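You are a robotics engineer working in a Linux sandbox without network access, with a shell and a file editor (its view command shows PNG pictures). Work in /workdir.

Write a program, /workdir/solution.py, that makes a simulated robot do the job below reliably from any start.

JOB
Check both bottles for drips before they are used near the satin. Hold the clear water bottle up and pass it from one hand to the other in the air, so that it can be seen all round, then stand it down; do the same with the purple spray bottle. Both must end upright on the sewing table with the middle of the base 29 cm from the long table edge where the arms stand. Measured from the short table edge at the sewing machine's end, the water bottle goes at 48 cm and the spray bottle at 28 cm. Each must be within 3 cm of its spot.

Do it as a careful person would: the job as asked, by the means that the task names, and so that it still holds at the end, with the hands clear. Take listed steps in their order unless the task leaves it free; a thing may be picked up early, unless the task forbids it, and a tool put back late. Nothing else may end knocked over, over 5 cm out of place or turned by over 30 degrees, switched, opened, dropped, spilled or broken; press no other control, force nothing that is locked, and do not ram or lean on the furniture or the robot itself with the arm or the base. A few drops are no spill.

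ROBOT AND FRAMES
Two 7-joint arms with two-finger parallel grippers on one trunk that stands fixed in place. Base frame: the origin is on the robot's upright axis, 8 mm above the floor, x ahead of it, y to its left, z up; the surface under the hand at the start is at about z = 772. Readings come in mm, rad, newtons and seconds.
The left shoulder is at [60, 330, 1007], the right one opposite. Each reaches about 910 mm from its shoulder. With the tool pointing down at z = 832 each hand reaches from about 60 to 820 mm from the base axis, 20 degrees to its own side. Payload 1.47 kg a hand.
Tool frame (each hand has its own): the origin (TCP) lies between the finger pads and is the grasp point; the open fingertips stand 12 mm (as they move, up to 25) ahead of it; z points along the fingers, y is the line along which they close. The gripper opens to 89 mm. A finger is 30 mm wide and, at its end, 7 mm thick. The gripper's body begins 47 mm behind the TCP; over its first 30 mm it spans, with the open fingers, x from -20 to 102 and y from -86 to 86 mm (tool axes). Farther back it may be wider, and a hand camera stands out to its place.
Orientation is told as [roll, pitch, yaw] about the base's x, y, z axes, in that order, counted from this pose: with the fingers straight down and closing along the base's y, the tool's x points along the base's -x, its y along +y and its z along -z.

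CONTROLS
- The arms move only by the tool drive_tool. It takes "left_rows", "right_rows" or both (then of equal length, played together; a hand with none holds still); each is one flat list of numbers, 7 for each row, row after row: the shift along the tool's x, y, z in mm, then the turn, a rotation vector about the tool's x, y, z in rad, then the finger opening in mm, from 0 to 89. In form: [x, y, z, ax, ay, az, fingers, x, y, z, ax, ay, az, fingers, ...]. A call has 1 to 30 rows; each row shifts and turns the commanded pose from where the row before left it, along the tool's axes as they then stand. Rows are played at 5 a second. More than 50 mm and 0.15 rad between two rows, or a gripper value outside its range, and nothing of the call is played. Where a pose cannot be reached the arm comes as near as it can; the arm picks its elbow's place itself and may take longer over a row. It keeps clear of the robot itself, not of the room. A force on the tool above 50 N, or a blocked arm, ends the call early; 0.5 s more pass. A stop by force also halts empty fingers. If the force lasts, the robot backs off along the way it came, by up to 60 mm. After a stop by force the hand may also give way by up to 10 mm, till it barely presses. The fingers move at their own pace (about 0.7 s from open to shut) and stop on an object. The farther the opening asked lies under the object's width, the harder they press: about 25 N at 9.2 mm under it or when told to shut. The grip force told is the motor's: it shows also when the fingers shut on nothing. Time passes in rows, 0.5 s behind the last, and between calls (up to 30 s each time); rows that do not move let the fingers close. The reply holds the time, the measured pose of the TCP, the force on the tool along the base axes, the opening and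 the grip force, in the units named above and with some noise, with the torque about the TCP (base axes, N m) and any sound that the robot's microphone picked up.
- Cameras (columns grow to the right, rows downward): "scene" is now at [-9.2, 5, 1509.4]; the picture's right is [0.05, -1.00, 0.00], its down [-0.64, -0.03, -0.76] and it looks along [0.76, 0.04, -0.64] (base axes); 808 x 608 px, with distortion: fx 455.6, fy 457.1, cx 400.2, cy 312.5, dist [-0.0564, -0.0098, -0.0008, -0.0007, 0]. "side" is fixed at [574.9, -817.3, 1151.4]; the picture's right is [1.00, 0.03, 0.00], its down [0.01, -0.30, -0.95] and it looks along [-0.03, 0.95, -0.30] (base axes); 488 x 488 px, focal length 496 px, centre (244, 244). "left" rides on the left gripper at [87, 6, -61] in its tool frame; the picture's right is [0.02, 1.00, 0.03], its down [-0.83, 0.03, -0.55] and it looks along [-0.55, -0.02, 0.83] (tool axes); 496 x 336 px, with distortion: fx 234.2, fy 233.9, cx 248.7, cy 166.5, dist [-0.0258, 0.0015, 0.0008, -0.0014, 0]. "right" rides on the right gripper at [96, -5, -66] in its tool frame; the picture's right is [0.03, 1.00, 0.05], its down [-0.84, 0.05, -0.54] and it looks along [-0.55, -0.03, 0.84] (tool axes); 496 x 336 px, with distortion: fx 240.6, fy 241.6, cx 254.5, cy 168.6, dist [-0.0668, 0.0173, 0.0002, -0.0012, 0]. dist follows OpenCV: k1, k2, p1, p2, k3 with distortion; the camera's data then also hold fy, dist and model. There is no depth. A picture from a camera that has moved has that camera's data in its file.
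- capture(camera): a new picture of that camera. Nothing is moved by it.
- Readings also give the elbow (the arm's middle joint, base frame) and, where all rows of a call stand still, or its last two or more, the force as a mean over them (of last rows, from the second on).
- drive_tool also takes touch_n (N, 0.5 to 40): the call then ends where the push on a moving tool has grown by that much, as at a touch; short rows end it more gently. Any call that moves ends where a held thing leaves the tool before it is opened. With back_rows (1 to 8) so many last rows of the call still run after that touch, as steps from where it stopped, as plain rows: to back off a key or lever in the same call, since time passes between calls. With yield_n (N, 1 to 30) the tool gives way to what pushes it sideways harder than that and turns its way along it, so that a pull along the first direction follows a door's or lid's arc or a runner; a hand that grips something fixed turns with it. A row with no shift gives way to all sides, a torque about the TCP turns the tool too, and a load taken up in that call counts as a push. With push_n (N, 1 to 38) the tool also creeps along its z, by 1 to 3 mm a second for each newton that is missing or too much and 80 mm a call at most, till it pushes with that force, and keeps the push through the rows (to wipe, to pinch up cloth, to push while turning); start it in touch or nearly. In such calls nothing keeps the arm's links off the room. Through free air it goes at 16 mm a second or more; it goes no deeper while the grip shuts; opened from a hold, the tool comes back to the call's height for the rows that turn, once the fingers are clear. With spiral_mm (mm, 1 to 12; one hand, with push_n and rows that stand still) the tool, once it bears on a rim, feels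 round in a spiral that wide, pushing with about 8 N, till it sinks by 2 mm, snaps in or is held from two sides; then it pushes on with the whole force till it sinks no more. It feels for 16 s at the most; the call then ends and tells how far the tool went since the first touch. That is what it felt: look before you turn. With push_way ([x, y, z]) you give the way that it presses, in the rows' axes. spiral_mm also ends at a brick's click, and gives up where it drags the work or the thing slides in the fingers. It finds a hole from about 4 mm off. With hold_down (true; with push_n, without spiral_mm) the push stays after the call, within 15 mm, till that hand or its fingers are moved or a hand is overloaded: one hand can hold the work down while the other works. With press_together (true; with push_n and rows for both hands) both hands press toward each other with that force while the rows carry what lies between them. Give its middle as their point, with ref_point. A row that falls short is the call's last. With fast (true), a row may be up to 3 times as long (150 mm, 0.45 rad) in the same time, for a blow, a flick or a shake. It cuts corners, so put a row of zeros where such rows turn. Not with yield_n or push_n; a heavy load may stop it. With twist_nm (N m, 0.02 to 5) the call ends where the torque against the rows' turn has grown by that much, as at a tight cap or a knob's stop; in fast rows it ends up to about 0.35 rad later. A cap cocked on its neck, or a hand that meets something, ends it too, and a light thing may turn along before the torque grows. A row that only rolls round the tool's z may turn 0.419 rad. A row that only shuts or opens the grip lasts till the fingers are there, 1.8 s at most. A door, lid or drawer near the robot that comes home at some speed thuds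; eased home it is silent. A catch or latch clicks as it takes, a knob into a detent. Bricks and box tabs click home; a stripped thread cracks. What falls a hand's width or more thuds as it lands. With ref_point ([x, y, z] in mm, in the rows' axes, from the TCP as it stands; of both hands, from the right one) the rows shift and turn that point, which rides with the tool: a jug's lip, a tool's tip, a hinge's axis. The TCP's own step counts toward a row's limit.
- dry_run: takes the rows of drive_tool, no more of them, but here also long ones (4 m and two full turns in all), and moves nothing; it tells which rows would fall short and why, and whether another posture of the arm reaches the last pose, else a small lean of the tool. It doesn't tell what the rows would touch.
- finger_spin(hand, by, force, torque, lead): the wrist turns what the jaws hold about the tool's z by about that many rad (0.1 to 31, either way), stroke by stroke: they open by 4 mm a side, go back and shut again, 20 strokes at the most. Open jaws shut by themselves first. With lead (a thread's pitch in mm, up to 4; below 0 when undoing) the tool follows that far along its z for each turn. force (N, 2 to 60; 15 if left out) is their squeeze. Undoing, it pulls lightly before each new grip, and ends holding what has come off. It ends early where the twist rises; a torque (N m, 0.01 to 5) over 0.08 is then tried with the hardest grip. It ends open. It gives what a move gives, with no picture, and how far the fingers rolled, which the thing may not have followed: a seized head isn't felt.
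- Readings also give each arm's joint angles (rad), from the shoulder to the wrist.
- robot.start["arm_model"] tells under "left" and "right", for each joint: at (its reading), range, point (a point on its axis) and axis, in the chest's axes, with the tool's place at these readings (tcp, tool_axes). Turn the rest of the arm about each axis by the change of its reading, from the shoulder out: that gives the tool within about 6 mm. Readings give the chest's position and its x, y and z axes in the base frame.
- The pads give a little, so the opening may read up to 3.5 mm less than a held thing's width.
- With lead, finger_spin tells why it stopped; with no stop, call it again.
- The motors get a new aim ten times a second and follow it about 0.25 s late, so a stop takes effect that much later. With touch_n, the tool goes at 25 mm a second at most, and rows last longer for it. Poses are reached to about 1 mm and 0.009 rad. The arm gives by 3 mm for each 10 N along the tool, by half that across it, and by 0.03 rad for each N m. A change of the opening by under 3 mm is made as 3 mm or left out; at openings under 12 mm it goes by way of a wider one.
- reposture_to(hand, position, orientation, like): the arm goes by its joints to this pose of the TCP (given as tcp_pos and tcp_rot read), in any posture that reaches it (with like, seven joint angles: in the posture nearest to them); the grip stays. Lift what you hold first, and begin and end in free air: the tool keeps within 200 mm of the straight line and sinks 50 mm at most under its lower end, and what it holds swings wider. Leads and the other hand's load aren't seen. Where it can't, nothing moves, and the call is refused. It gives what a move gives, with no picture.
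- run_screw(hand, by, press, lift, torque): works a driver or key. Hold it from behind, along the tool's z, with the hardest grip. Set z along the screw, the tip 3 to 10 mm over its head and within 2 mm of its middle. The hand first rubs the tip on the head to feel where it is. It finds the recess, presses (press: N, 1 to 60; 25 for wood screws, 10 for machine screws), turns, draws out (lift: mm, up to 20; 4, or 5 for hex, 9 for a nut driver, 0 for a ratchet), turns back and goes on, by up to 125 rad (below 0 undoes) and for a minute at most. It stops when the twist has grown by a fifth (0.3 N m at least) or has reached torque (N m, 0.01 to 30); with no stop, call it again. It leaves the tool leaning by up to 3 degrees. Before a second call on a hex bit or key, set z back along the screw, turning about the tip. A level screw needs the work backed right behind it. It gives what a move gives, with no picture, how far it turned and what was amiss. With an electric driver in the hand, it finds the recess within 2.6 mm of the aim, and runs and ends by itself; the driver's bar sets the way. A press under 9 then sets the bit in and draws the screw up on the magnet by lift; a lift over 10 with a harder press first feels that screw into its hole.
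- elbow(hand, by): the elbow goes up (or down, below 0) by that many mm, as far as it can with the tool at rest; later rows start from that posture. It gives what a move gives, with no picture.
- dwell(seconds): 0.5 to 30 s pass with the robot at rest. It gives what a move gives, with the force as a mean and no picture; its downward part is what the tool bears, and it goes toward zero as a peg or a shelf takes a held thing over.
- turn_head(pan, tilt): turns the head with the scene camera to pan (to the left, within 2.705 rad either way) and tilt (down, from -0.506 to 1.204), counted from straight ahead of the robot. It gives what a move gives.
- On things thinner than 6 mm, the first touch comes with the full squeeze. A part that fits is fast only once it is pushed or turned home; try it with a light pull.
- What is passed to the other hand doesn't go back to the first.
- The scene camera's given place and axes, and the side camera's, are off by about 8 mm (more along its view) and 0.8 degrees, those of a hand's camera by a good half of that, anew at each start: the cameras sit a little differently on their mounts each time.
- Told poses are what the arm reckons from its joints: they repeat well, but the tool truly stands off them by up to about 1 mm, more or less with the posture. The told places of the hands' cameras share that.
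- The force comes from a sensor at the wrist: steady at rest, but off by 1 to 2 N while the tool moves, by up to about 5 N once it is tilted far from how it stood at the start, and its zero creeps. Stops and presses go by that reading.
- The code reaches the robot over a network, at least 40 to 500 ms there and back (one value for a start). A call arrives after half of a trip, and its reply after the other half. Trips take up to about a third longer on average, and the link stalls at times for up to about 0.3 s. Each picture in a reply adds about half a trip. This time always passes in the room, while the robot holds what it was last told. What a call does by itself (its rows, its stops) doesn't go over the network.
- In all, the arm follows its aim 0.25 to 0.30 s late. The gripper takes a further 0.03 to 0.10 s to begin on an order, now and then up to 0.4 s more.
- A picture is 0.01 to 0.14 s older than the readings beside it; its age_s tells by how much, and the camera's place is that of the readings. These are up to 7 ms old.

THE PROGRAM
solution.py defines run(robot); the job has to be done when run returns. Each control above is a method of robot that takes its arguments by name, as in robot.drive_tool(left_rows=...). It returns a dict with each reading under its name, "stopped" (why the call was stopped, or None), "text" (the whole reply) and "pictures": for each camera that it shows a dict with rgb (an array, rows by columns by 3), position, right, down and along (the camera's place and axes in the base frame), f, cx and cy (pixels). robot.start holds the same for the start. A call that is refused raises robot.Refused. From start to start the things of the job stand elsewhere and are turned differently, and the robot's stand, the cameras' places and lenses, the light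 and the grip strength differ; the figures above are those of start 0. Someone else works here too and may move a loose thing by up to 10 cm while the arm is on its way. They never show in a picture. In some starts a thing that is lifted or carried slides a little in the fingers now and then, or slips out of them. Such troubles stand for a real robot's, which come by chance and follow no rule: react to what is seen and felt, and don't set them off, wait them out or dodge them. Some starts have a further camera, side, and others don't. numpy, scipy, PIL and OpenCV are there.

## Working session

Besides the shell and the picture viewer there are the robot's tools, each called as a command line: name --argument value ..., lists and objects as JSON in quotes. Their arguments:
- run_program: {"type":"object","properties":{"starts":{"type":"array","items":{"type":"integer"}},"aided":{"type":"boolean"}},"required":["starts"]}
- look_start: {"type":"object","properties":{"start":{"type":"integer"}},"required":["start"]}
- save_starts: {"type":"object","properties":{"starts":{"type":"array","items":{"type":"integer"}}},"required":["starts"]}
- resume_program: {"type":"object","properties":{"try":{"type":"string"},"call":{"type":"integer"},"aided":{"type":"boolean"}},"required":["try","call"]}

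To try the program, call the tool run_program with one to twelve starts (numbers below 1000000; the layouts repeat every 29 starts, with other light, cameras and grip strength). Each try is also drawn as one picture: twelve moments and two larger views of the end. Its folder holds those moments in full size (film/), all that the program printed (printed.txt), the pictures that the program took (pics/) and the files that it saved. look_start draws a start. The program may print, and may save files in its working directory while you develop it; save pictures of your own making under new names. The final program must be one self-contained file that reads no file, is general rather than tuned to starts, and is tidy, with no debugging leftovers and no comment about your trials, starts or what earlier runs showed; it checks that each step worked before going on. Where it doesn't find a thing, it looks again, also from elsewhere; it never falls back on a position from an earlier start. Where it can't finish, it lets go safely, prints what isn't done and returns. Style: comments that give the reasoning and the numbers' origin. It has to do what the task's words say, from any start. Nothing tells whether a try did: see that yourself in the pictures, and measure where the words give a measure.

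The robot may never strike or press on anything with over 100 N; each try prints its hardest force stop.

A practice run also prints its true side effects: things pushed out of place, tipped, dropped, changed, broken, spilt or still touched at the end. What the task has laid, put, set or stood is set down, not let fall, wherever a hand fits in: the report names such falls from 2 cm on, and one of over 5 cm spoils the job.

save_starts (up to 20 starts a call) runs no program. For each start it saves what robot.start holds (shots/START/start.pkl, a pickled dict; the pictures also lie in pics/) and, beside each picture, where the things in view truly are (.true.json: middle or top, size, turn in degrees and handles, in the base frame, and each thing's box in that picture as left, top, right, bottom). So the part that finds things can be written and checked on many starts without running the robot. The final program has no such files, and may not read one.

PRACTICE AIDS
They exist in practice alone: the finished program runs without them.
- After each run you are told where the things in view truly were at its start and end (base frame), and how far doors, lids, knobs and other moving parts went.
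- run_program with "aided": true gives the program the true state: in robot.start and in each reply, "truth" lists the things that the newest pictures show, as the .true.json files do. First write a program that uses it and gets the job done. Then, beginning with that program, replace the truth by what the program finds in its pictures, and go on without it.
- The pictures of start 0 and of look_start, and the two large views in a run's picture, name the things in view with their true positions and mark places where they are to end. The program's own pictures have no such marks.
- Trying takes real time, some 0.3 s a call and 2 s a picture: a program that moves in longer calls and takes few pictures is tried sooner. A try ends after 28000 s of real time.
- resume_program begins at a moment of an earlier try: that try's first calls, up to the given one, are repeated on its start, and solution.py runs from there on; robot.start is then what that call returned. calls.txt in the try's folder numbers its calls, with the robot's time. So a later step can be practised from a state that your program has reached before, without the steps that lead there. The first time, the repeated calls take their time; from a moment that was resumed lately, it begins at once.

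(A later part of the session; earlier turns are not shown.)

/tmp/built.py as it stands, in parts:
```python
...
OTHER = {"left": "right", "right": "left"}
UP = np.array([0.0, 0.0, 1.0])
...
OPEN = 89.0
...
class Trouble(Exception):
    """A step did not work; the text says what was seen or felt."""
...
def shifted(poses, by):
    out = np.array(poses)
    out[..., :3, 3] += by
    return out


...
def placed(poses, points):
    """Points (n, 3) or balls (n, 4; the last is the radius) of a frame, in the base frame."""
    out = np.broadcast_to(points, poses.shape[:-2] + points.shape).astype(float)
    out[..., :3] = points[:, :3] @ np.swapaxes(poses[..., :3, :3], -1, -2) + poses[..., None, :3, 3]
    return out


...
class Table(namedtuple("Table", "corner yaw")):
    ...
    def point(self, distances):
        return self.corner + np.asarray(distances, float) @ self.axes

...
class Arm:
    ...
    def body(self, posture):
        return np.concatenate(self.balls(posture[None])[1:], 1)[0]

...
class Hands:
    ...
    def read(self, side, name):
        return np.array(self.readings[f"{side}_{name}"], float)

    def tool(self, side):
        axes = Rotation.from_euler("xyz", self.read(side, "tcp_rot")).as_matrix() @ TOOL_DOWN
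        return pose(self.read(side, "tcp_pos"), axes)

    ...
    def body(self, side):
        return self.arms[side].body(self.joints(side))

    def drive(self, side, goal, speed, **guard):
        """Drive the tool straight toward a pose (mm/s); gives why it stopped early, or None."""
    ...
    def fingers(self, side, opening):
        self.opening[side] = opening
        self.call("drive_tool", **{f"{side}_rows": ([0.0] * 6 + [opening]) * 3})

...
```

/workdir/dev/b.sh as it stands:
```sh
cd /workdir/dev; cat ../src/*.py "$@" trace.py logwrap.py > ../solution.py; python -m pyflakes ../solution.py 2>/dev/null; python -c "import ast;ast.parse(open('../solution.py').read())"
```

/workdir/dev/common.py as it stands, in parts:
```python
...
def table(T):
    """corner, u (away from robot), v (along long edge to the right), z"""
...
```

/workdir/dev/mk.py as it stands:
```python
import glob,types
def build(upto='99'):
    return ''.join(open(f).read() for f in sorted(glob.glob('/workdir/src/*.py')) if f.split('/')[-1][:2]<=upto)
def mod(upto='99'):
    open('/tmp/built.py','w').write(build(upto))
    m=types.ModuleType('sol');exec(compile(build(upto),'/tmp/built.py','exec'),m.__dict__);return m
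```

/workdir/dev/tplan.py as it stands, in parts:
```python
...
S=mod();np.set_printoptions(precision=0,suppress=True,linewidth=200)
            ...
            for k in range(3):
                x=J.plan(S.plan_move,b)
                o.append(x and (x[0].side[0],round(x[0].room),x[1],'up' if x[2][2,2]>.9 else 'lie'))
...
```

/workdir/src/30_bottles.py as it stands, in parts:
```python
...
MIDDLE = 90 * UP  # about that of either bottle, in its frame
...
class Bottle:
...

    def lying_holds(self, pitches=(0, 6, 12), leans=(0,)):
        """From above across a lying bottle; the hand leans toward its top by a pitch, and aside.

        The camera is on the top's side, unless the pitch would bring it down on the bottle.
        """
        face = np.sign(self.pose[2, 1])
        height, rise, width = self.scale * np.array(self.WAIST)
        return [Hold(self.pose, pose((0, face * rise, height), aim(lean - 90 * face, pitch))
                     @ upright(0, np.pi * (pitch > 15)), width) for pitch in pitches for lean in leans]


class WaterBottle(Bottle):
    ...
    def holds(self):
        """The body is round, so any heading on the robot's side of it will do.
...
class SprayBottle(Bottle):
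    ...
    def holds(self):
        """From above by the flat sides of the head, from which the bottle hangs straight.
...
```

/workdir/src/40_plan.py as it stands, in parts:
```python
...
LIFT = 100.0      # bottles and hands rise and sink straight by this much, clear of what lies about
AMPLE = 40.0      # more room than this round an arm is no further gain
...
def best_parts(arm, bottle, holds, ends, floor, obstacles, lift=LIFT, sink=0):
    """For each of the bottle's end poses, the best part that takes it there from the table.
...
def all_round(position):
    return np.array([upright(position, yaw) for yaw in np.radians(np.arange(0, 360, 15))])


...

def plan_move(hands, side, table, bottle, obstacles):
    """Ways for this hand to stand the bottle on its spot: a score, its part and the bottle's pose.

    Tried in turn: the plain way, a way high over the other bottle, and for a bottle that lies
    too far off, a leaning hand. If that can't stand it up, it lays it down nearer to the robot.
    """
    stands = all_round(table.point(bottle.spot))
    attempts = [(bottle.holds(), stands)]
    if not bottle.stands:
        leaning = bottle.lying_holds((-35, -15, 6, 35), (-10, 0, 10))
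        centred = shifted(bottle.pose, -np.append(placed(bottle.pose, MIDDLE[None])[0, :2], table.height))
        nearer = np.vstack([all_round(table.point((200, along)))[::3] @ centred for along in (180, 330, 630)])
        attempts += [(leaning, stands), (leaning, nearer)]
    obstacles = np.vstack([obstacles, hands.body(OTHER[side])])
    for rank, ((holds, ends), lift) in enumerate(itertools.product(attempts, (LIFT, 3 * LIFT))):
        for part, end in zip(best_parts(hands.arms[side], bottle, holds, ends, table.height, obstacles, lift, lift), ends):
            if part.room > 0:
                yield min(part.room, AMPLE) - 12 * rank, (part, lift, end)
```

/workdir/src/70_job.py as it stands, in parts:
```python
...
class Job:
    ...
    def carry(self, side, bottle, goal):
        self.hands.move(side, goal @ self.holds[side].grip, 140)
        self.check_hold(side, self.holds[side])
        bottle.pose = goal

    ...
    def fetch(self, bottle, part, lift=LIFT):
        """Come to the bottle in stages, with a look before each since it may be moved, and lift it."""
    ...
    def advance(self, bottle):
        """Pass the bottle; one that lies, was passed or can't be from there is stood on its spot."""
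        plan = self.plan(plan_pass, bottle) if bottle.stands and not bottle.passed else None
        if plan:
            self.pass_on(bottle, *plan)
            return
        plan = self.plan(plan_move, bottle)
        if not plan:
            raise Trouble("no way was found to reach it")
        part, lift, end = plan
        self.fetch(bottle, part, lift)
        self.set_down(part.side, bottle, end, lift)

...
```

```bash
cd /workdir && python - <<'E'
p='src/40_plan.py';s=open(p).read()
a=s.index('def plan_move')
s=s[:a]+'''def one_handed(hands, side, table, bottle, obstacles, holds, ends):
    """Ways for one hand to take the bottle to one of the ends: a score, its part, the lift, the end."""
    obstacles = np.vstack([obstacles, hands.body(OTHER[side])])
    for lift in (LIFT, 3 * LIFT):  # the second goes over the other bottle's top
        parts = best_parts(hands.arms[side], bottle, holds, ends, table.height, obstacles, lift, lift)
        for part, end in zip(parts, ends):
            if part.room > 0:
                yield min(part.room, AMPLE) - lift / 20, (part, lift, end)


def plan_stand(hands, side, table, bottle, obstacles):
    """Ways to stand the bottle on its spot; the hand leans over a lying one only if it has to."""
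    stands = all_round(table.point(bottle.spot))
    ways = list(one_handed(hands, side, table, bottle, obstacles, bottle.holds(), stands))
    if not bottle.stands and all(score < 10 for score, _ in ways):
        leaning = one_handed(hands, side, table, bottle, obstacles, bottle.lying_holds(leaning=True), stands)
        ways += [(score - 25, way) for score, way in leaning]
    return ways


def plan_nearer(hands, side, table, bottle, obstacles):
    """Ways to bring a lying bottle, as it is, to where the hands can stand it up."""
    centred = shifted(bottle.pose, -np.append(placed(bottle.pose, MIDDLE[None])[0, :2], table.height))
    ends = np.vstack([all_round(table.point((200, along)))[::3] @ centred for along in (180, 330, 630)])
    return one_handed(hands, side, table, bottle, obstacles, bottle.lying_holds(leaning=True), ends)


'''
open(p,'w').write(s)
p='src/30_bottles.py';s=open(p).read()
s=s.replace('''    def lying_holds(self, pitches=(0, 6, 12), leans=(0,)):
        """From above across a lying bottle; the hand leans toward its top by a pitch, and aside.

        The camera is on the top's side, unless the pitch would bring it down on the bottle.
        """
''','''    def lying_holds(self, leaning=False):
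        """From above across a lying bottle; a hand that leans (toward its top, aside) reaches farther.

        The camera is on the top's side, unless the lean would bring it down on the bottle.
        """
        pitches, leans = ((-35, -15, 6, 35), (-10, 0, 10)) if leaning else ((0, 6, 12), (0,))
''')
open(p,'w').write(s)
p='src/70_job.py';s=open(p).read()
a=s.index('        plan = self.plan(plan_move');b=s.index('        if not plan:\n            raise')
s=s[:a]+'''        plan = self.plan(plan_stand, bottle)
        if not plan and not bottle.stands:
            plan = self.plan(plan_nearer, bottle)
'''+s[b:]
open(p,'w').write(s)
p='dev/tplan.py';s=open(p).read()
s=s.replace("x=J.plan(S.plan_move,b)","x=J.plan(S.plan_stand,b) or J.plan(S.plan_nearer,b)").replace("plan_move","plan_stand");open(p,'w').write(s)
E
cat > dev/knock.py <<'E'


def _knock():
    f = Job.pass_on; done = set()
    def pass_on(s, b, give, take, air):
        if b.name in done: return f(s, b, give, take, air)
        done.add(b.name)
        rng = np.random.default_rng(int(s.place.table.corner[0]) + len(done))
        s.fetch(b, give); s.carry(give.side, b, air)
        T = s.hands.tool(give.side)
        T[:3, :3] = Rotation.from_rotvec(UP * rng.uniform(-.8, .8)).as_matrix() @ Rotation.from_rotvec(air[:3, 0] * rng.choice([-1, 1]) * (0.9 if b.name[0] == 'w' else 0.35)).as_matrix() @ T[:3, :3]
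        T[2, 3] += s.place.table.height + 60 - air[2, 3]
        s.hands.drive(give.side, T, 120); s.hands.fingers(give.side, OPEN)
        raise Trouble('TEST DROP')
    Job.pass_on = pass_on
_knock()
E
sh dev/b.sh knock.py
```

```text
(no output)
```

run_program --starts '[4,9,12,24]' --aided true

```text
start 4: the program ran to its end; ended at 460 s after 251 calls; force stops 0; side effects: linen spray tipped; picture: runs/008_start4/film.png
truly, at the start (base frame, mm): water bottle middle [845.0, 184.0, 872.0], turned 92.0 degrees; table behind the tape measure top [601.0, 92.0, 771.0], turned 92.0 degrees; small spray bottle middle [359.0, 371.0, 878.0], turned 92.0 degrees; small spray bottle trigger middle [359.0, 341.0, 943.0], turned to -0.0 degrees (shut 0.0, open 20.0); upper satin facing middle [644.0, 373.0, 772.0], its own corners [[711.0, 294.0, 772.0], [705.0, 456.0, 772.0], [578.0, 452.0, 772.0], [583.0, 291.0, 772.0]], 100% lying open; lower satin facing middle [645.0, 371.0, 771.0], its own corners [[716.0, 288.0, 771.0], [711.0, 458.0, 771.0], [572.0, 454.0, 771.0], [577.0, 285.0, 771.0]], 100% lying open; lid middle [845.0, 184.0, 969.0], turned 92.0 degrees; dark trimming middle [800.0, 183.0, 771.0], its own corners [[807.0, 172.0, 771.0], [801.0, 199.0, 771.0], [790.0, 188.0, 771.0], [790.0, 176.0, 771.0]], 100% lying open
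truly, at the end (base frame, mm): water bottle middle [590.0, -8.0, 872.0], turned 107.0 degrees; table behind the tape measure top [601.0, 92.0, 771.0], turned 92.0 degrees; small spray bottle middle [784.0, 142.0, 793.0], turned -134.0 degrees; lid middle [590.0, -8.0, 969.0], turned 107.0 degrees
truly, parts that move: small spray bottle trigger turns from 0 (shut) to 20 (open) degrees: -0 at the start, -0 to -0 on the way, -0 at the end; presser foot lever turns from 0 (shut) to 50 (open) degrees: 0 at the start, 0 to 0 on the way, 0 at the end

start 9: the program ran to its end; ended at 467 s after 247 calls; force stops 0; side effects: none; picture: runs/008_start9/film.png
truly, at the start (base frame, mm): water bottle middle [820.0, 48.0, 890.0], turned 86.0 degrees; table behind the tape measure top [568.0, -22.0, 788.0], turned 86.0 degrees; small spray bottle middle [311.0, 144.0, 892.0], turned 86.0 degrees; small spray bottle trigger middle [309.0, 116.0, 955.0], turned to -0.0 degrees (shut 0.0, open 20.0); upper satin facing middle [637.0, 254.0, 789.0], its own corners [[696.0, 169.0, 789.0], [705.0, 331.0, 789.0], [578.0, 339.0, 789.0], [568.0, 178.0, 789.0]], 100% lying open; lower satin facing middle [637.0, 252.0, 789.0], its own corners [[701.0, 163.0, 789.0], [711.0, 333.0, 789.0], [573.0, 342.0, 789.0], [562.0, 172.0, 789.0]], 100% lying open
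truly, at the end (base frame, mm): water bottle middle [548.0, -120.0, 890.0], turned 49.0 degrees; table behind the tape measure top [568.0, -22.0, 788.0], turned 86.0 degrees; small spray bottle middle [569.0, 84.0, 892.0], turned -150.0 degrees; lid middle [548.0, -120.0, 987.0], turned 49.0 degrees; small spray bottle trigger middle [594.0, 98.0, 955.0], turned to -0.0 degrees (shut 0.0, open 20.0)
truly, parts that move: small spray bottle trigger turns from 0 (shut) to 20 (open) degrees: -0 at the start, -0 to -0 on the way, -0 at the end; presser foot lever turns from 0 (shut) to 50 (open) degrees: 0 at the start, 0 to 0 on the way, 0 at the end; presser foot slides from 0 (shut) to 8 (open) mm: 0 at the start, 0 to 0 on the way, 0 at the end

start 12: the program ran to its end; ended at 970 s after 334 calls; force stops 0; side effects: water bottle tipped; water bottle was dropped, not set down; picture: runs/008_start12/film.png
truly, at the start (base frame, mm): water bottle middle [803.0, 83.0, 888.0], turned 93.0 degrees; table behind the tape measure top [561.0, -15.0, 787.0], turned 93.0 degrees; small spray bottle middle [423.0, 135.0, 894.0], turned 93.0 degrees; small spray bottle trigger middle [424.0, 106.0, 959.0], turned to -0.0 degrees (shut 0.0, open 20.0); upper satin facing middle [598.0, 267.0, 788.0], its own corners [[666.0, 189.0, 788.0], [657.0, 351.0, 788.0], [529.0, 345.0, 788.0], [538.0, 183.0, 788.0]], 100% lying open; lower satin facing middle [598.0, 265.0, 787.0], its own corners [[672.0, 184.0, 787.0], [662.0, 354.0, 787.0], [524.0, 347.0, 787.0], [532.0, 177.0, 787.0]], 100% lying open; lid middle [803.0, 83.0, 985.0], turned 93.0 degrees
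truly, at the end (base frame, mm): water bottle middle [367.0, -72.0, 817.0], turned 72.0 degrees; table behind the tape measure top [561.0, -15.0, 787.0], turned 93.0 degrees; small spray bottle middle [539.0, 90.0, 894.0], turned -59.0 degrees; small spray bottle trigger middle [524.0, 116.0, 959.0], turned to -0.0 degrees (shut 0.0, open 20.0); lid middle [275.0, -41.0, 816.0], turned 72.0 degrees; upper satin facing middle [598.0, 267.0, 788.0], its own corners [[666.0, 189.0, 788.0], [657.0, 351.0, 788.0], [529.0, 345.0, 788.0], [538.0, 183.0, 788.0]], 100% lying open; lower satin facing middle [598.0, 265.0, 787.0], its own corners [[672.0, 184.0, 787.0], [662.0, 354.0, 787.0], [524.0, 347.0, 787.0], [532.0, 177.0, 787.0]], 100% lying open
truly, parts that move: small spray bottle trigger turns from 0 (shut) to 20 (open) degrees: -0 at the start, -0 to -0 on the way, -0 at the end; handwheel turns from 0 (shut) to 360 (open) degrees: 0 at the start, 0 to 0 on the way, 0 at the end; presser foot slides from 0 (shut) to 8 (open) mm: 0 at the start, 0 to 0 on the way, 0 at the end; presser foot lever turns from 0 (shut) to 50 (open) degrees: 0 at the start, 0 to 0 on the way, 0 at the end

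start 24: the program ran to its end; ended at 330 s after 201 calls; force stops 0; side effects: small spray bottle was let fall 4 cm into its place; picture: runs/008_start24/film.png
truly, at the start (base frame, mm): water bottle middle [785.0, 101.0, 880.0], turned 92.0 degrees; table behind the tape measure top [541.0, 5.0, 779.0], turned 92.0 degrees; small spray bottle middle [383.0, 143.0, 887.0], turned 92.0 degrees; small spray bottle trigger middle [384.0, 114.0, 953.0], turned to -0.0 degrees (shut 0.0, open 20.0); upper satin facing middle [582.0, 287.0, 779.0], its own corners [[649.0, 209.0, 779.0], [642.0, 371.0, 779.0], [514.0, 366.0, 779.0], [521.0, 204.0, 779.0]], 100% lying open; lower satin facing middle [582.0, 286.0, 779.0], its own corners [[654.0, 203.0, 779.0], [648.0, 373.0, 779.0], [509.0, 368.0, 779.0], [515.0, 198.0, 779.0]], 100% lying open; lid middle [785.0, 101.0, 977.0], turned 92.0 degrees; dark trimming middle [739.0, 99.0, 779.0], its own corners [[747.0, 88.0, 779.0], [740.0, 115.0, 779.0], [729.0, 104.0, 779.0], [729.0, 91.0, 779.0]], 100% lying open
truly, at the end (base frame, mm): water bottle middle [530.0, -94.0, 880.0], turned -8.0 degrees; table behind the tape measure top [541.0, 5.0, 779.0], turned 92.0 degrees; small spray bottle middle [528.0, 106.0, 887.0], turned -180.0 degrees; lid middle [530.0, -94.0, 977.0], turned -8.0 degrees; small spray bottle trigger middle [558.0, 106.0, 953.0], turned to -0.0 degrees (shut 0.0, open 20.0); upper satin facing middle [582.0, 287.0, 779.0], its own corners [[649.0, 209.0, 779.0], [642.0, 371.0, 779.0], [514.0, 366.0, 779.0], [521.0, 204.0, 779.0]], 100% lying open; lower satin facing middle [582.0, 286.0, 779.0], its own corners [[654.0, 203.0, 779.0], [648.0, 373.0, 779.0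], [509.0, 368.0, 779.0], [515.0, 198.0, 779.0]], 100% lying open
truly, parts that move: small spray bottle trigger turns from 0 (shut) to 20 (open) degrees: -0 at the start, -0 to -0 on the way, -0 at the end; presser foot slides from 0 (shut) to 8 (open) mm: 0 at the start, 0 to 0 on the way, 0 at the end; presser foot lever turns from 0 (shut) to 50 (open) degrees: 0 at the start, 0 to 0 on the way, 0 at the end
```

```bash
cd /workdir; ls; ls runs | tail -20; wc -l src/*; for s in 4 12 24; do echo "=== $s"; cat runs/008_start$s/out.txt | cut -c1-200 | head -150; done
```

```text
dev
pics
runs
shots
solution.py
src
start0
005_start7
005_start8
005_start9
006_start1
006_start11
006_start8
007_start13
007_start14
007_start15
007_start16
007_start17
007_start18
007_start19
007_start20
007_start21
007_start22
008_start12
008_start24
008_start4
008_start9
    7 src/00_doc.py
  137 src/10_geometry.py
  149 src/20_arm.py
  193 src/25_views.py
  270 src/30_bottles.py
  106 src/40_plan.py
   86 src/60_robot.py
  294 src/70_job.py
 1242 total
=== 4
TABLE 287.6 464.9 773.5 0.026419328162930113
  search water bottle 3 1.19/0.35 [846.5 182.8 773.5] [0. 0.] 1.000 1.5s
  search spray bottle 3 2.50/0.00 [357.8 378.4 773.5] [-86.9   0. ] 0.936 1.1s
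  search spray bottle 3 1.67/0.00 [393.2 345.5 766.1] [16.7 68.2] 1.000 1.9s
PLAN t=36.4 plan_pass water bottle [('left', 69), ('right', 63)] (array([250., 280.]), 160) 3.9s
  search water bottle 3 1.03/0.28 [844.4 182.4 773.5] [0. 0.] 1.000 1.4s
  search water bottle 3 1.02/0.29 [844.7 182.4 773.5] [0. 0.] 1.000 1.7s
  grasp left water bottle 53.5 59 24.3 [1.2 0.  1.2]
With the water bottle: TEST DROP.
  search water bottle 3 1.27/0.34 [481.7 171.4 773.5] [0. 0.] 1.000 1.6s
  search spray bottle 3 2.50/0.00 [357.2 379.7 773.5] [-85.8   0. ] 0.940 1.1s
  search spray bottle 3 1.70/0.00 [320.9 353.6 813.5] [-47.9 100. ] 0.936 1.4s
PLAN t=85.2 plan_pass water bottle [('left', 58), ('right', 63)] (array([250., 280.]), 160) 2.4s
  search water bottle 3 1.12/0.26 [482.1 171.8 773.5] [0. 0.] 1.000 1.5s
  search water bottle 3 1.02/0.27 [481.  171.4 773.5] [0. 0.] 1.000 1.5s
  grasp left water bottle 53.9 59 24.9 [ 1.5 -0.5  0.1]
  grasp right water bottle 53.5 59 23.9 [ 3.  -2.5 -0.4]
   [81 drive_tool t=141.7] stopped in row 11 (right hand): the force on the tool changed by as much as was asked; the commanded pose now lies on the row's line, as far along as the tool got
  lower off 1.4
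  search water bottle 3 1.36/0.30 [590.1  -8.2 773.5] [0. 0.] 1.000 1.4s
  search spray bottle 3 2.51/0.00 [357.9 379.2 773.5] [-86.8   0. ] 0.940 1.1s
  search spray bottle 3 1.71/0.00 [323.6 354.7 816.3] [-47.1 101.7] 0.940 1.4s
PLAN t=151.9 plan_pass spray bottle [('left', 54), ('right', 40)] (array([250., 180.]), 160) 2.6s
  search spray bottle 3 2.16/0.00 [358.2 377.8 773.5] [-89.   0.] 0.936 1.2s
  search spray bottle 3 2.28/0.00 [357.9 378.3 773.5] [-89.   0.] 0.940 1.2s
  grasp left spray bottle 22.8 24 27.6 [ 0.8 -0.2  0.4]
With the spray bottle: TEST DROP.
  search water bottle 3 1.34/0.36 [590.9  -7.5 773.5] [0. 0.] 1.000 1.4s
  search spray bottle 3 1.25/0.00 [662.6 236.  773.5] [124.4   0. ] 1.034 1.5s
  search spray bottle 3 2.24/0.00 [633.9 267.5 805.6] [53.6 94.9] 0.940 1.0s
PLAN t=204.5 plan_stand spray bottle None None 2.0s
PLAN t=204.5 plan_nearer spray bottle [('left', 39), 100.0] (array([144.9, 250.8]), 32) 1.4s
  search spray bottle 3 1.16/0.00 [671.2 233.  773.5] [123.2   0. ] 1.296 2.7s
  search spray bottle 3 2.48/0.00 [636.  265.7 806.5] [53.6 95.4] 0.940 1.2s
  search spray bottle 3 1.48/0.00 [674.  233.6 773.5] [-43.9   0. ] 1.120 1.6s
  search spray bottle 3 2.49/0.00 [635.3 265.6 806.5] [53.6 95.4] 0.940 1.2s
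  grasp left spray bottle 58.4 58 26.9 [2.5 2.  2.4]
   [128 drive_tool t=234.0] stopped in row 3 (left hand): the held thing left the tool; the commanded pose is now the measured one
With the spray bottle: the left hand stopped in row 3 (left hand): the held thing left the tool; the commanded pose is now the measured one.
  search water bottle 3 1.37/0.35 [589.7  -7.9 773.5] [0. 0.] 1.000 1.6s
  search spray bottle 3 1.24/0.00 [657.7 237.6 773.5] [124.2   0. ] 1.045 1.1s
  search spray bottle 3 2.24/0.00 [629.4 269.7 805.1] [52.9 94.6] 0.940 1.2s
PLAN t=246.8 plan_stand spray bottle None None 2.0s
PLAN t=246.8 plan_nearer spray bottle [('left', 40), 100.0] (array([110.8, 190. ]), 32) 1.5s
  search spray bottle 3 1.08/0.00 [702.2 210.6 773.5] [4.3 0. ] 0.918 1.0s
  search spray bottle 3 2.49/0.00 [631.2 265.3 807.8] [54.3 96.3] 0.940 1.3s
  search spray bottle 3 1.30/0.00 [713.3 208.4 773.5] [136.1   0. ] 0.903 0.9s
  search spray bottle 3 2.52/0.00 [631.7 267.2 806.5] [53.6 95.4] 0.940 1.1s
  grasp left spray bottle 58.1 58 27.8 [0.  1.8 0. ]
   [151 drive_tool t=276.6] stopped in row 5 (left hand): the held thing left the tool; the commanded pose is now the measured one
With the spray bottle: the left hand stopped in row 5 (left hand): the held thing left the tool; the commanded pose is now the measured one.
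  search water bottle 3 1.36/0.35 [589.7  -7.9 773.5] [0. 0.] 1.000 1.6s
  search spray bottle 3 1.25/0.00 [663.2 229.3 773.5] [117.9   0. ] 1.022 1.7s
  search spray bottle 3 2.24/0.00 [636.6 260.9 804.3] [52.2 94. ] 0.940 1.1s
PLAN t=290.5 plan_stand spray bottle None None 2.0s
PLAN t=290.5 plan_nearer spray bottle [('left', 40), 100.0] (array([130.6, 123.1]), 31) 1.5s
  search spray bottle 3 1.06/0.00 [708.6 201.  773.5] [3.2 0. ] 0.929 1.0s
  search spray bottle 3 2.48/0.00 [638.9 259.1 806.9] [52.9 95.7] 0.940 1.3s
  search spray bottle 3 1.31/0.00 [725.  194.7 773.5] [-34.3   0. ] 0.914 1.0s
  search spray bottle 3 2.50/0.00 [638.9 258.6 806.5] [52.8 95.4] 0.940 1.1s
  grasp left spray bottle 57.0 58 28.2 [1.  0.9 0.2]
   [173 drive_tool t=318.7] stopped in row 6 (left hand): the held thing left the tool; the commanded pose is now the measured one
With the spray bottle: the left hand stopped in row 6 (left hand): the held thing left the tool; the commanded pose is now the measured one.
  search water bottle 3 1.37/0.31 [589.7  -7.9 773.5] [0. 0.] 1.000 1.5s
  search spray bottle 3 1.26/0.00 [681.1 216.1 773.5] [125.4   0. ] 1.008 1.6s
  search spray bottle 3 2.28/0.00 [660.7 252.2 798. ] [45.7 90. ] 0.940 1.1s
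PLAN t=330.1 plan_stand spray bottle None None 2.1s
PLAN t=330.1 plan_nearer spray bottle [('left', 45), 100.0] (array([137.3, 115.5]), 24) 1.5s
  search spray bottle 3 1.07/0.00 [722.4 192.2 773.5] [106.1   0. ] 1.071 1.2s
  search spray bottle 3 2.54/0.00 [661.6 250.2 799.8] [46.4 91.1] 0.940 1.0s
  search spray bottle 3 1.42/0.00 [741.  178.4 773.5] [-37.6   0. ] 1.011 1.1s
  search spray bottle 3 2.56/0.00 [661.2 250.2 800.2] [46.4 91.4] 0.940 1.1s
  grasp left spray bottle 58.1 58 28.4 [0.5 0.  0.1]
   [194 drive_tool t=357.7] stopped in row 6 (left hand): the held thing left the tool; the commanded pose is now the measured one
With the spray bottle: the left hand stopped in row 6 (left hand): the held thing left the tool; the commanded pose is now the measured one.
   [196 drive_tool t=360.4] stopped in row 3 (left hand): the force on the tool changed by as much as was asked; the commanded pose now lies on the row's line, as far along as the tool got
   [197 drive_tool t=361.7] stopped in row 2 (left hand): the force on the tool changed by as much as was asked; the commanded pose now lies on the row's line, as far along as the tool got
  lower off 74.8
  search water bottle 3 1.39/0.33 [589.7  -8.2 773.5] [0. 0.] 1.000 1.3s
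  search spray bottle 3 1.18/0.00 [727.4 177.8 773.5] [127.6   0. ] 0.918 1.3s
  search spray bottle 3 2.17/0.00 [712.2 217.5 800.7] [39.3 91.7] 0.940 1.0s
PLAN t=372.3 plan_stand spray bottle None None 1.7s
PLAN t=372.3 plan_nearer spray bottle [('left', 43), 100.0] (array([144.9, 108.9]), 27) 1.3s
  search spray bottle 3 1.00/0.00 [756.5 120.5 773.5] [-48.3   0. ] 0.764 1.4s
  search spray bottle 3 2.41/0.00 [714.5 214.2 807.4] [40.7 96. ] 0.940 1.2s
  search spray bottle 3 0.98/0.00 [752.6 120.6 773.5] [-64.4   0. ] 0.745 1.5s
  search spray bottle 3 2.42/0.00 [713.5 212.6 807.4] [41.4 96. ] 0.940 1.1s
  grasp left spray bottle 57.7 58 27.4 [0.8 0.  0.6]
   [217 drive_tool t=400.6] stopped in row 4 (left hand): the held thing left the tool; the commanded pose is now the measured one
With the spray bottle: the left hand stopped in row 4 (left hand): the held thing left the tool; the commanded pose is now the measured one.
  search water bottle 3 1.36/0.35 [589.7  -7.9 773.5] [0. 0.] 1.000 1.4s
  search spray bottle 3 1.15/0.00 [725.4 181.5 773.5] [126.5   0. ] 0.925 1.5s
  search spray bottle 3 2.14/0.00 [705.6 215.7 801.6] [42.1 92.3] 0.940 0.9s
PLAN t=412.5 plan_stand spray bottle None None 1.8s
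PLAN t=412.5 plan_nearer spray bottle [('left', 43), 100.0] (array([141.5, 111.7]), 28) 1.4s
  search spray bottle 3 1.06/0.00 [757.  130.8 773.5] [-12.8   0. ] 0.801 1.3s
  search spray bottle 3 2.48/0.00 [707.8 212.2 806.5] [43.6 95.4] 0.940 1.0s
  search spray bottle 3 1.38/0.00 [749.6 155.1 773.5] [78.3  0. ] 1.071 1.3s
  search spray bottle 3 2.50/0.00 [706.8 210.8 807. ] [44.3 95.7] 0.940 1.2s
  grasp left spray bottle 58.1 58 27.3 [3.6 0.1 1. ]
   [241 drive_tool t=444.5] stopped in row 4 (left hand): the held thing left the tool; the commanded pose is now the measured one
With the spray bottle: the left hand stopped in row 4 (left hand): the held thing left the tool; the commanded pose is now the measured one.
  search water bottle 3 1.34/0.33 [590.5  -7.9 773.5] [0. 0.] 1.000 1.4s
  search spray bottle 3 1.15/0.00 [725.2 181.9 773.5] [127.6   0. ] 0.929 1.7s
  search spray bottle 3 2.12/0.00 [701.4 214.2 800.7] [43.6 91.7] 0.940 1.1s
The water bottle was passed and is on its spot.
Not done: the spray bottle is lying on its side.
=== 12
   posture off 0.15
   posture off 0.21
TABLE 238.4 348.1 789.8 0.05403267878368511
  search water bottle 3 1.25/0.40 [802.7  82.6 789.8] [0. 0.] 1.000 1.6s
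  search spray bottle 3 2.34/0.00 [422.7 142.3 789.8] [-86.8   0. ] 0.925 1.3s
  search spray bottle 3 1.63/0.00 [456.  207.3 855. ] [166.8 115.8] 1.000 1.8s
PLAN t=35.2 plan_pass water bottle [('left', 53), ('right', 63)] (array([250., 480.]), 160) 4.5s
  search water bottle 3 0.93/0.31 [800.1  81.6 789.8] [0. 0.] 1.000 1.5s
  search water bottle 3 0.89/0.30 [801.6  80.5 789.8] [0. 0.] 1.000 1.5s
  grasp left water bottle 54.0 59 18.5 [-0.8 -0.7  2.9]
   [44 drive_tool t=75.2] left hand out of reach, approached as far as the arm can: row 7 (row 7: the arm is stretched; short by 9.0 mm and 0.105 rad)
   [45 drive_tool t=77.0] heard: thud, thud
With the water bottle: TEST DROP.
   [49 drive_tool t=83.6] left hand out of reach, approached as far as the arm can: row 1 (row 1: the arm is stretched; short by 7.0 mm and 0.0 rad)
  search water bottle 3 0.40/0.35 [425.2 157.2 789.8] [0. 0.] 1.000 1.7s
  search water bottle 3 0.86/0.48 [ 458.9 -104.4  819.3] [-109.1   90. ] 1.000 9.8s
  search spray bottle 3 2.33/0.00 [421.6 142.7 789.8] [-85.7   0. ] 0.925 1.0s
  search spray bottle 3 1.58/0.00 [457.2  86.7 814.3] [17.1 90.3] 0.925 1.0s
   posture off 0.29
   posture off 0.18
  search water bottle 5 0.41/0.37 [425.2 156.1 789.8] [0. 0.] 1.000 2.4s
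  search water bottle 5 0.91/0.67 [ 458.9 -104.4  819.3] [-109.1   90. ] 1.000 14.9s
  search water bottle 5 0.54/0.35 [425.2 157.8 789.8] [0. 0.] 1.000 2.2s
  search water bottle 5 1.45/0.74 [ 460.  -104.4  819.3] [-109.1   90. ] 1.000 14.5s
PLAN t=165.5 plan_stand water bottle [('left', 46), 100.0] (array([290., 480.]), 0) 1.7s
  search water bottle 3 0.31/0.25 [424.1 155.7 789.8] [0. 0.] 1.000 1.5s
  search water bottle 3 0.66/0.36 [ 457.4 -102.7  819.3] [-109.1   90. ] 1.000 8.8s
  search water bottle 3 0.26/0.20 [425.2 156.5 789.8] [0. 0.] 1.000 1.2s
  search water bottle 3 0.55/0.34 [ 457.6 -105.   819.3] [-110.   90.] 1.000 8.4s
With the water bottle: it is no longer seen where it was.
  search water bottle 3 0.38/0.34 [426.4 156.5 789.8] [0. 0.] 1.000 1.5s
  search water bottle 3 0.88/0.49 [ 458.8 -104.7  819.3] [-108.9   90. ] 1.000 9.6s
  search spray bottle 3 2.34/0.00 [422.3 142.8 789.8] [-85.7   0. ] 0.925 1.0s
  search spray bottle 3 1.66/0.00 [451.9 201.8 851.4] [165.  114.6] 0.925 1.7s
  search water bottle 5 0.42/0.40 [945.6 -35.2 789.8] [0. 0.] 1.000 2.3s
  search water bottle 5 0.93/0.72 [ 458.6 -105.1  819.3] [-109.1   90. ] 1.000 15.1s
  search water bottle 5 0.53/0.34 [425.6 157.6 789.8] [0. 0.] 1.000 2.4s
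  search water bottle 5 1.49/0.76 [ 460.9 -104.7  819.3] [-109.1   90. ] 1.000 15.2s
PLAN t=287.8 plan_stand water bottle [('left', 31), 100.0] (array([290., 480.]), 0) 1.6s
  search water bottle 3 0.28/0.22 [426.  157.6 789.8] [0. 0.] 1.000 1.4s
  search water bottle 3 0.63/0.36 [ 458.5 -102.6  819.3] [-108.9   90. ] 1.000 8.8s
With the water bottle: it is no longer seen where it was.
  search water bottle 3 0.39/0.32 [426.  158.  789.8] [0. 0.] 1.000 1.5s
  search water bottle 3 0.84/0.49 [ 458.8 -104.8  819.3] [-109.1   90. ] 1.000 8.5s
  search spray bottle 3 2.34/0.00 [422.4 142.8 789.8] [-86.7   0. ] 0.925 0.8s
  search spray bottle 3 1.59/0.00 [457.3  84.8 813.9] [17.1 90. ] 0.925 1.0s
  search water bottle 5 0.41/0.39 [ 709.2 -234.4  789.8] [0. 0.] 1.000 2.2s
  search water bottle 5 0.89/0.77 [ 458.8 -104.8  819.3] [-109.1   90. ] 1.000 15.1s
   posture off 2.85
  search water bottle 5 0.56/0.31 [425.6 158.2 789.8] [0. 0.] 1.000 2.4s
PLAN t=381.1 plan_pass water bottle None None 3.5s
PLAN t=381.1 plan_stand water bottle [('left', 9), 300.0] (array([290., 480.]), 0) 2.7s
  search water bottle 3 0.36/0.29 [427.9 156.8 789.8] [0. 0.] 1.000 1.5s
With the water bottle: it is no longer seen where it was.
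  search water bottle 3 0.41/0.33 [425.6 159.3 789.8] [0. 0.] 1.000 1.6s
  search water bottle 3 0.85/0.48 [ 458.8 -104.8  819.3] [-109.1   90. ] 1.000 9.8s
  search spray bottle 3 2.35/0.00 [422.2 143.  789.8] [-86.8   0. ] 0.929 0.9s
  search spray bottle 3 1.66/0.00 [451.9 202.  851.4] [165.  114.6] 0.925 1.8s
  search water bottle 5 0.43/0.42 [425.2 157.2 789.8] [0. 0.] 1.000 2.4s
  search water bottle 5 0.90/0.74 [ 458.8 -104.8  819.3] [-109.1   90. ] 1.000 16.2s
  search water bottle 5 0.56/0.35 [425.2 159.  789.8] [0. 0.] 1.000 2.3s
  search water bottle 5 1.48/0.77 [ 461.  -104.3  819.3] [-108.9   90. ] 1.000 14.7s
PLAN t=477.9 plan_stand water bottle [('left', 50), 100.0] (array([290., 480.]), 0) 1.7s
  search water bottle 3 0.30/0.22 [425.2 158.6 789.8] [0. 0.] 1.000 1.4s
  search water bottle 3 0.66/0.38 [ 458.2 -103.4  819.3] [-109.1   90. ] 1.000 8.8s
With the water bottle: it is no longer seen where it was.
  search water bottle 3 0.40/0.33 [425.6 156.8 789.8] [0. 0.] 1.000 1.3s
  search water bottle 3 0.87/0.49 [ 458.8 -104.8  819.3] [-109.1   90. ] 1.000 8.4s
  search spray bottle 3 2.34/0.00 [422.4 142.3 789.8] [-86.7   0. ] 0.925 0.8s
  search spray bottle 3 1.66/0.00 [451.2 200.5 853.1] [165.7 115.8] 0.929 1.6s
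  search water bottle 5 0.42/0.38 [425.6 156.1 789.8] [0. 0.] 1.000 2.5s
  search water bottle 5 0.91/0.72 [ 458.6 -105.1  819.3] [-109.1   90. ] 1.000 15.5s
  search water bottle 5 0.53/0.36 [426.  157.2 789.8] [0. 0.] 1.000 2.2s
  search water bottle 5 1.48/0.78 [ 460.1 -104.   819.3] [-108.9   90. ] 1.000 15.6s
PLAN t=584.6 plan_stand water bottle [('left', 44), 100.0] (array([290., 480.]), 0) 1.7s
  search water bottle 3 0.29/0.23 [342.4 -64.7 789.8] [0. 0.] 1.000 1.6s
  search water bottle 3 0.74/0.36 [ 458.5 -102.6  819.3] [-108.9   90. ] 1.000 9.5s
  search water bottle 3 0.21/0.21 [935.1 -88.7 789.8] [0. 0.] 1.000 1.4s
  search water bottle 3 0.55/0.34 [ 458.7 -104.8  819.3] [-109.4   90. ] 1.000 9.2s
With the water bottle: it is no longer seen where it was.
  search water bottle 3 0.39/0.34 [425.6 157.2 789.8] [0. 0.] 1.000 1.3s
  search water bottle 3 0.86/0.50 [ 458.9 -104.3  819.3] [-108.9   90. ] 1.000 9.3s
  search spray bottle 3 2.35/0.00 [422.2 142.7 789.8] [-85.7   0. ] 0.925 0.8s
  search spray bottle 3 1.67/0.00 [451.8 202.1 851.8] [165.  114.9] 0.925 1.7s
  search water bottle 5 0.42/0.40 [425.6 156.1 789.8] [0. 0.] 1.000 2.4s
  search water bottle 5 0.91/0.74 [ 458.9 -104.3  819.3] [-108.9   90. ] 1.000 15.2s
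  search water bottle 5 0.52/0.38 [425.6 158.6 789.8] [0. 0.] 1.000 2.2s
  search water bottle 5 1.49/0.75 [ 460.9 -104.7  819.3] [-109.1   90. ] 1.000 16.0s
PLAN t=704.5 plan_stand water bottle [('left', 44), 100.0] (array([290., 480.]), 0) 1.9s
  search water bottle 3 0.29/0.22 [341.6 -65.8 789.8] [0. 0.] 1.000 1.5s
  search water bottle 3 0.74/0.35 [ 458.3 -103.   819.3] [-109.1   90. ] 1.000 9.5s
  search water bottle 3 0.22/0.20 [ 871.5 -286.8  789.8] [0. 0.] 1.000 1.4s
  search water bottle 3 0.55/0.37 [ 459.  -101.   819.3] [-108.3   90. ] 1.000 9.1s
With the water bottle: it is no longer seen where it was.
  search water bottle 3 0.40/0.35 [425.6 157.2 789.8] [0. 0.] 1.000 1.6s
  search water bottle 3 0.87/0.49 [ 458.8 -104.8  819.3] [-109.1   90. ] 1.000 9.6s
  search spray bottle 3 2.34/0.00 [421.9 142.6 789.8] [-85.7   0. ] 0.925 0.9s
  search spray bottle 3 1.67/0.00 [451.  199.7 852.2] [165.7 115.2] 0.925 1.7s
  search water bottle 5 0.42/0.39 [425.6 156.8 789.8] [0. 0.] 1.000 2.3s
  search water bottle 5 0.92/0.73 [ 458.8 -104.8  819.3] [-109.1   90. ] 1.000 14.9s
   posture off 3.14
  search water bottle 5 0.53/0.36 [425.6 158.2 789.8] [0. 0.] 1.000 2.0s
  search water bottle 5 1.48/0.78 [ 460.  -104.4  819.3] [-109.1   90. ] 1.000 15.4s
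PLAN t=833.0 plan_pass spray bottle [('left', 66), ('right', 61)] (array([250., 180.]), 160) 3.1s
  search spray bottle 3 2.18/0.00 [422.3 143.7 789.8] [-85.7   0. ] 0.929 0.9s
  search spray bottle 3 2.32/0.00 [422.5 143.5 789.8] [-86.8   0. ] 0.929 1.1s
  grasp left spray bottle 22.8 23 27.9 [-1.2 -0.4 -0.4]
With the spray bottle: TEST DROP.
  search water bottle 3 0.36/0.33 [735.1 127.  789.8] [0. 0.] 1.000 1.5s
  search water bottle 3 0.91/0.49 [ 458.8 -104.7  819.3] [-108.9   90. ] 1.000 9.8s
  search spray bottle 3 2.41/0.00 [535.3 224.  789.8] [144.7   0. ] 0.925 1.0s
  search spray bottle 3 1.57/0.00 [499.  208.2 812.5] [112.8  89.1] 0.925 1.1s
PLAN t=885.3 plan_pass spray bottle [('left', 59), ('right', 60)] (array([250., 180.]), 160) 1.6s
   posture off 0.41
  search spray bottle 3 2.16/0.00 [535.3 222.4 789.8] [143.6   0. ] 0.948 1.0s
  search spray bottle 3 2.30/0.00 [535.8 222.3 789.8] [143.6   0. ] 0.948 1.0s
  grasp left spray bottle 23.2 23 28.1 [-0.9 -0.3  0. ]
  grasp right spray bottle 47.9 49 28.4 [ 3.4 -0.6 -2.7]
   [325 drive_tool t=955.9] stopped in row 12 (right hand): the force on the tool changed by as much as was asked; the commanded pose now lies on the row's line, as far along as the tool got
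  lower off 0.5
  search water bottle 3 0.33/0.30 [735.1 127.3 789.8] [0. 0.] 1.000 1.3s
  search water bottle 3 0.91/0.49 [ 459.6 -105.5  819.3] [-109.1   90. ] 1.000 9.0s
  search spray bottle 3 2.44/0.00 [543.4  83.6 789.8] [121.2   0. ] 0.921 1.0s
  search spray bottle 3 1.58/0.00 [515.3  73.8 826.8] [101.4  98.3] 0.925 1.6s
Not done: the water bottle is lying on its side.
The spray bottle was passed and is on its spot.
=== 24
   posture off 0.15
   posture off 0.15
TABLE 221.8 374.7 780.8 0.039763556090637864
  search water bottle 3 1.24/0.26 [783.9 101.5 780.8] [0. 0.] 1.000 1.5s
  search spray bottle 3 2.30/0.00 [382.3 149.8 780.8] [-90.   0.] 0.940 1.0s
  search spray bottle 3 1.64/0.00 [422.3 211.6 848.5] [-20.7 117.6] 1.000 2.3s
PLAN t=41.0 plan_pass water bottle [('left', 62), ('right', 63)] (array([250., 480.]), 160) 4.4s
  search water bottle 3 1.02/0.28 [781.8 101.2 780.8] [0. 0.] 1.000 1.6s
  search water bottle 3 1.00/0.28 [783.3 101.5 780.8] [0. 0.] 1.000 1.6s
  grasp left water bottle 55.4 59 21.0 [-0.1  0.7  3. ]
With the water bottle: TEST DROP.
   [53 drive_tool t=86.1] left hand out of reach, approached as far as the arm can: row 4 (row 4: joint 6 at its end (1 is at the shoulder); short by 9.0 mm and 0.0 rad)
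  search water bottle 3 1.19/0.27 [421.4 -84.6 780.8] [0. 0.] 1.000 1.7s
  search spray bottle 3 2.42/0.00 [382.1 150.2 780.8] [-89.   0.] 0.940 1.0s
  search spray bottle 3 1.59/0.00 [406.2  90.6 798.5] [ 8.6 85.7] 0.940 1.2s
PLAN t=92.5 plan_pass water bottle [('left', 37), ('right', 63)] (array([250., 480.]), 300) 2.5s
  search water bottle 3 0.60/0.29 [422.2 -84.2 780.8] [0. 0.] 1.000 1.7s
  search water bottle 3 0.84/0.26 [421.4 -83.5 780.8] [0. 0.] 1.000 1.5s
  grasp left water bottle 55.4 59 18.2 [0.4 0.3 0.4]
  grasp right water bottle 55.0 59 16.8 [ 0.  -0.2  0.1]
   [97 drive_tool t=156.8] stopped in row 12 (right hand): the force on the tool changed by as much as was asked; the commanded pose now lies on the row's line, as far along as the tool got
  lower off -0.8
  search water bottle 3 1.17/0.28 [529.4 -93.3 780.8] [0. 0.] 1.000 1.4s
  search spray bottle 3 2.37/0.00 [382.1 149.8 780.8] [-88.9   0. ] 0.936 1.0s
  search spray bottle 3 1.68/0.00 [418.8 206.6 846.6] [-22.6 117.4] 0.940 1.7s
PLAN t=167.2 plan_pass spray bottle [('right', 57), ('left', 61)] (array([250., 280.]), 160) 2.9s
  search spray bottle 3 1.72/0.00 [382.3 149.9 780.8] [-87.8   0. ] 0.944 0.9s
  search spray bottle 3 1.73/0.00 [382.3 150.  780.8] [-86.8   0. ] 0.944 0.9s
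  grasp right spray bottle 23.0 23 28.1 [0.3 0.  0. ]
With the spray bottle: TEST DROP.
  search water bottle 3 1.19/0.34 [529.4 -93.7 780.8] [0. 0.] 1.000 1.4s
  search spray bottle 3 2.39/0.00 [531.7 140.9 780.8] [-52.6   0. ] 0.932 0.9s
  search spray bottle 3 1.54/0.00 [502.1 132.  820.8] [-75.7 100. ] 0.936 1.3s
PLAN t=209.2 plan_pass spray bottle [('left', 86), ('right', 39)] (array([250., 180.]), 160) 2.5s
  search spray bottle 3 2.11/0.00 [532.9 139.6 780.8] [-55.7   0. ] 0.932 1.1s
  search spray bottle 3 2.17/0.00 [533.9 139.  780.8] [-56.7   0. ] 0.921 1.1s
  grasp left spray bottle 23.0 23 27.9 [-0.2  0.4  0.1]
   [144 drive_tool t=236.0] stopped in row 6 (left hand): the held thing left the tool; the commanded pose is now the measured one
With the spray bottle: the left hand stopped in row 6 (left hand): the held thing left the tool; the commanded pose is now the measured one.
  search water bottle 3 1.17/0.30 [530.6 -93.7 780.8] [0. 0.] 1.000 1.5s
  search spray bottle 3 2.39/0.00 [534.2 138.8 780.8] [-55.7   0. ] 0.929 0.9s
  search spray bottle 3 1.54/0.00 [505.1 131.2 819.8] [-76.4  99.5] 0.932 1.5s
PLAN t=247.2 plan_pass spray bottle [('left', 88), ('right', 43)] (array([250., 180.]), 160) 2.0s
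  search spray bottle 3 2.18/0.00 [534.3 137.1 780.8] [-56.8   0. ] 0.936 1.1s
  search spray bottle 3 2.27/0.00 [534.7 137.  780.8] [-57.9   0. ] 0.929 1.1s
  grasp left spray bottle 23.0 23 27.7 [0.8 0.1 0.7]
  grasp right spray bottle 48.4 49 27.8 [ 0.  -0.3  0.3]
   [190 drive_tool t=314.1] stopped in row 12 (right hand): the force on the tool changed by as much as was asked; the commanded pose now lies on the row's line, as far along as the tool got
  lower off 1.1
  search water bottle 3 1.16/0.32 [530.2 -94.5 780.8] [0. 0.] 1.000 1.5s
  search spray bottle 3 2.37/0.00 [521.4 106.7 780.8] [1.2 0. ] 0.936 1.1s
  search spray bottle 3 1.50/0.00 [514.7 143.2 831.9] [ 17.8 107.5] 0.929 1.1s
The water bottle was passed and is on its spot.
The spray bottle was passed and is on its spot.
```

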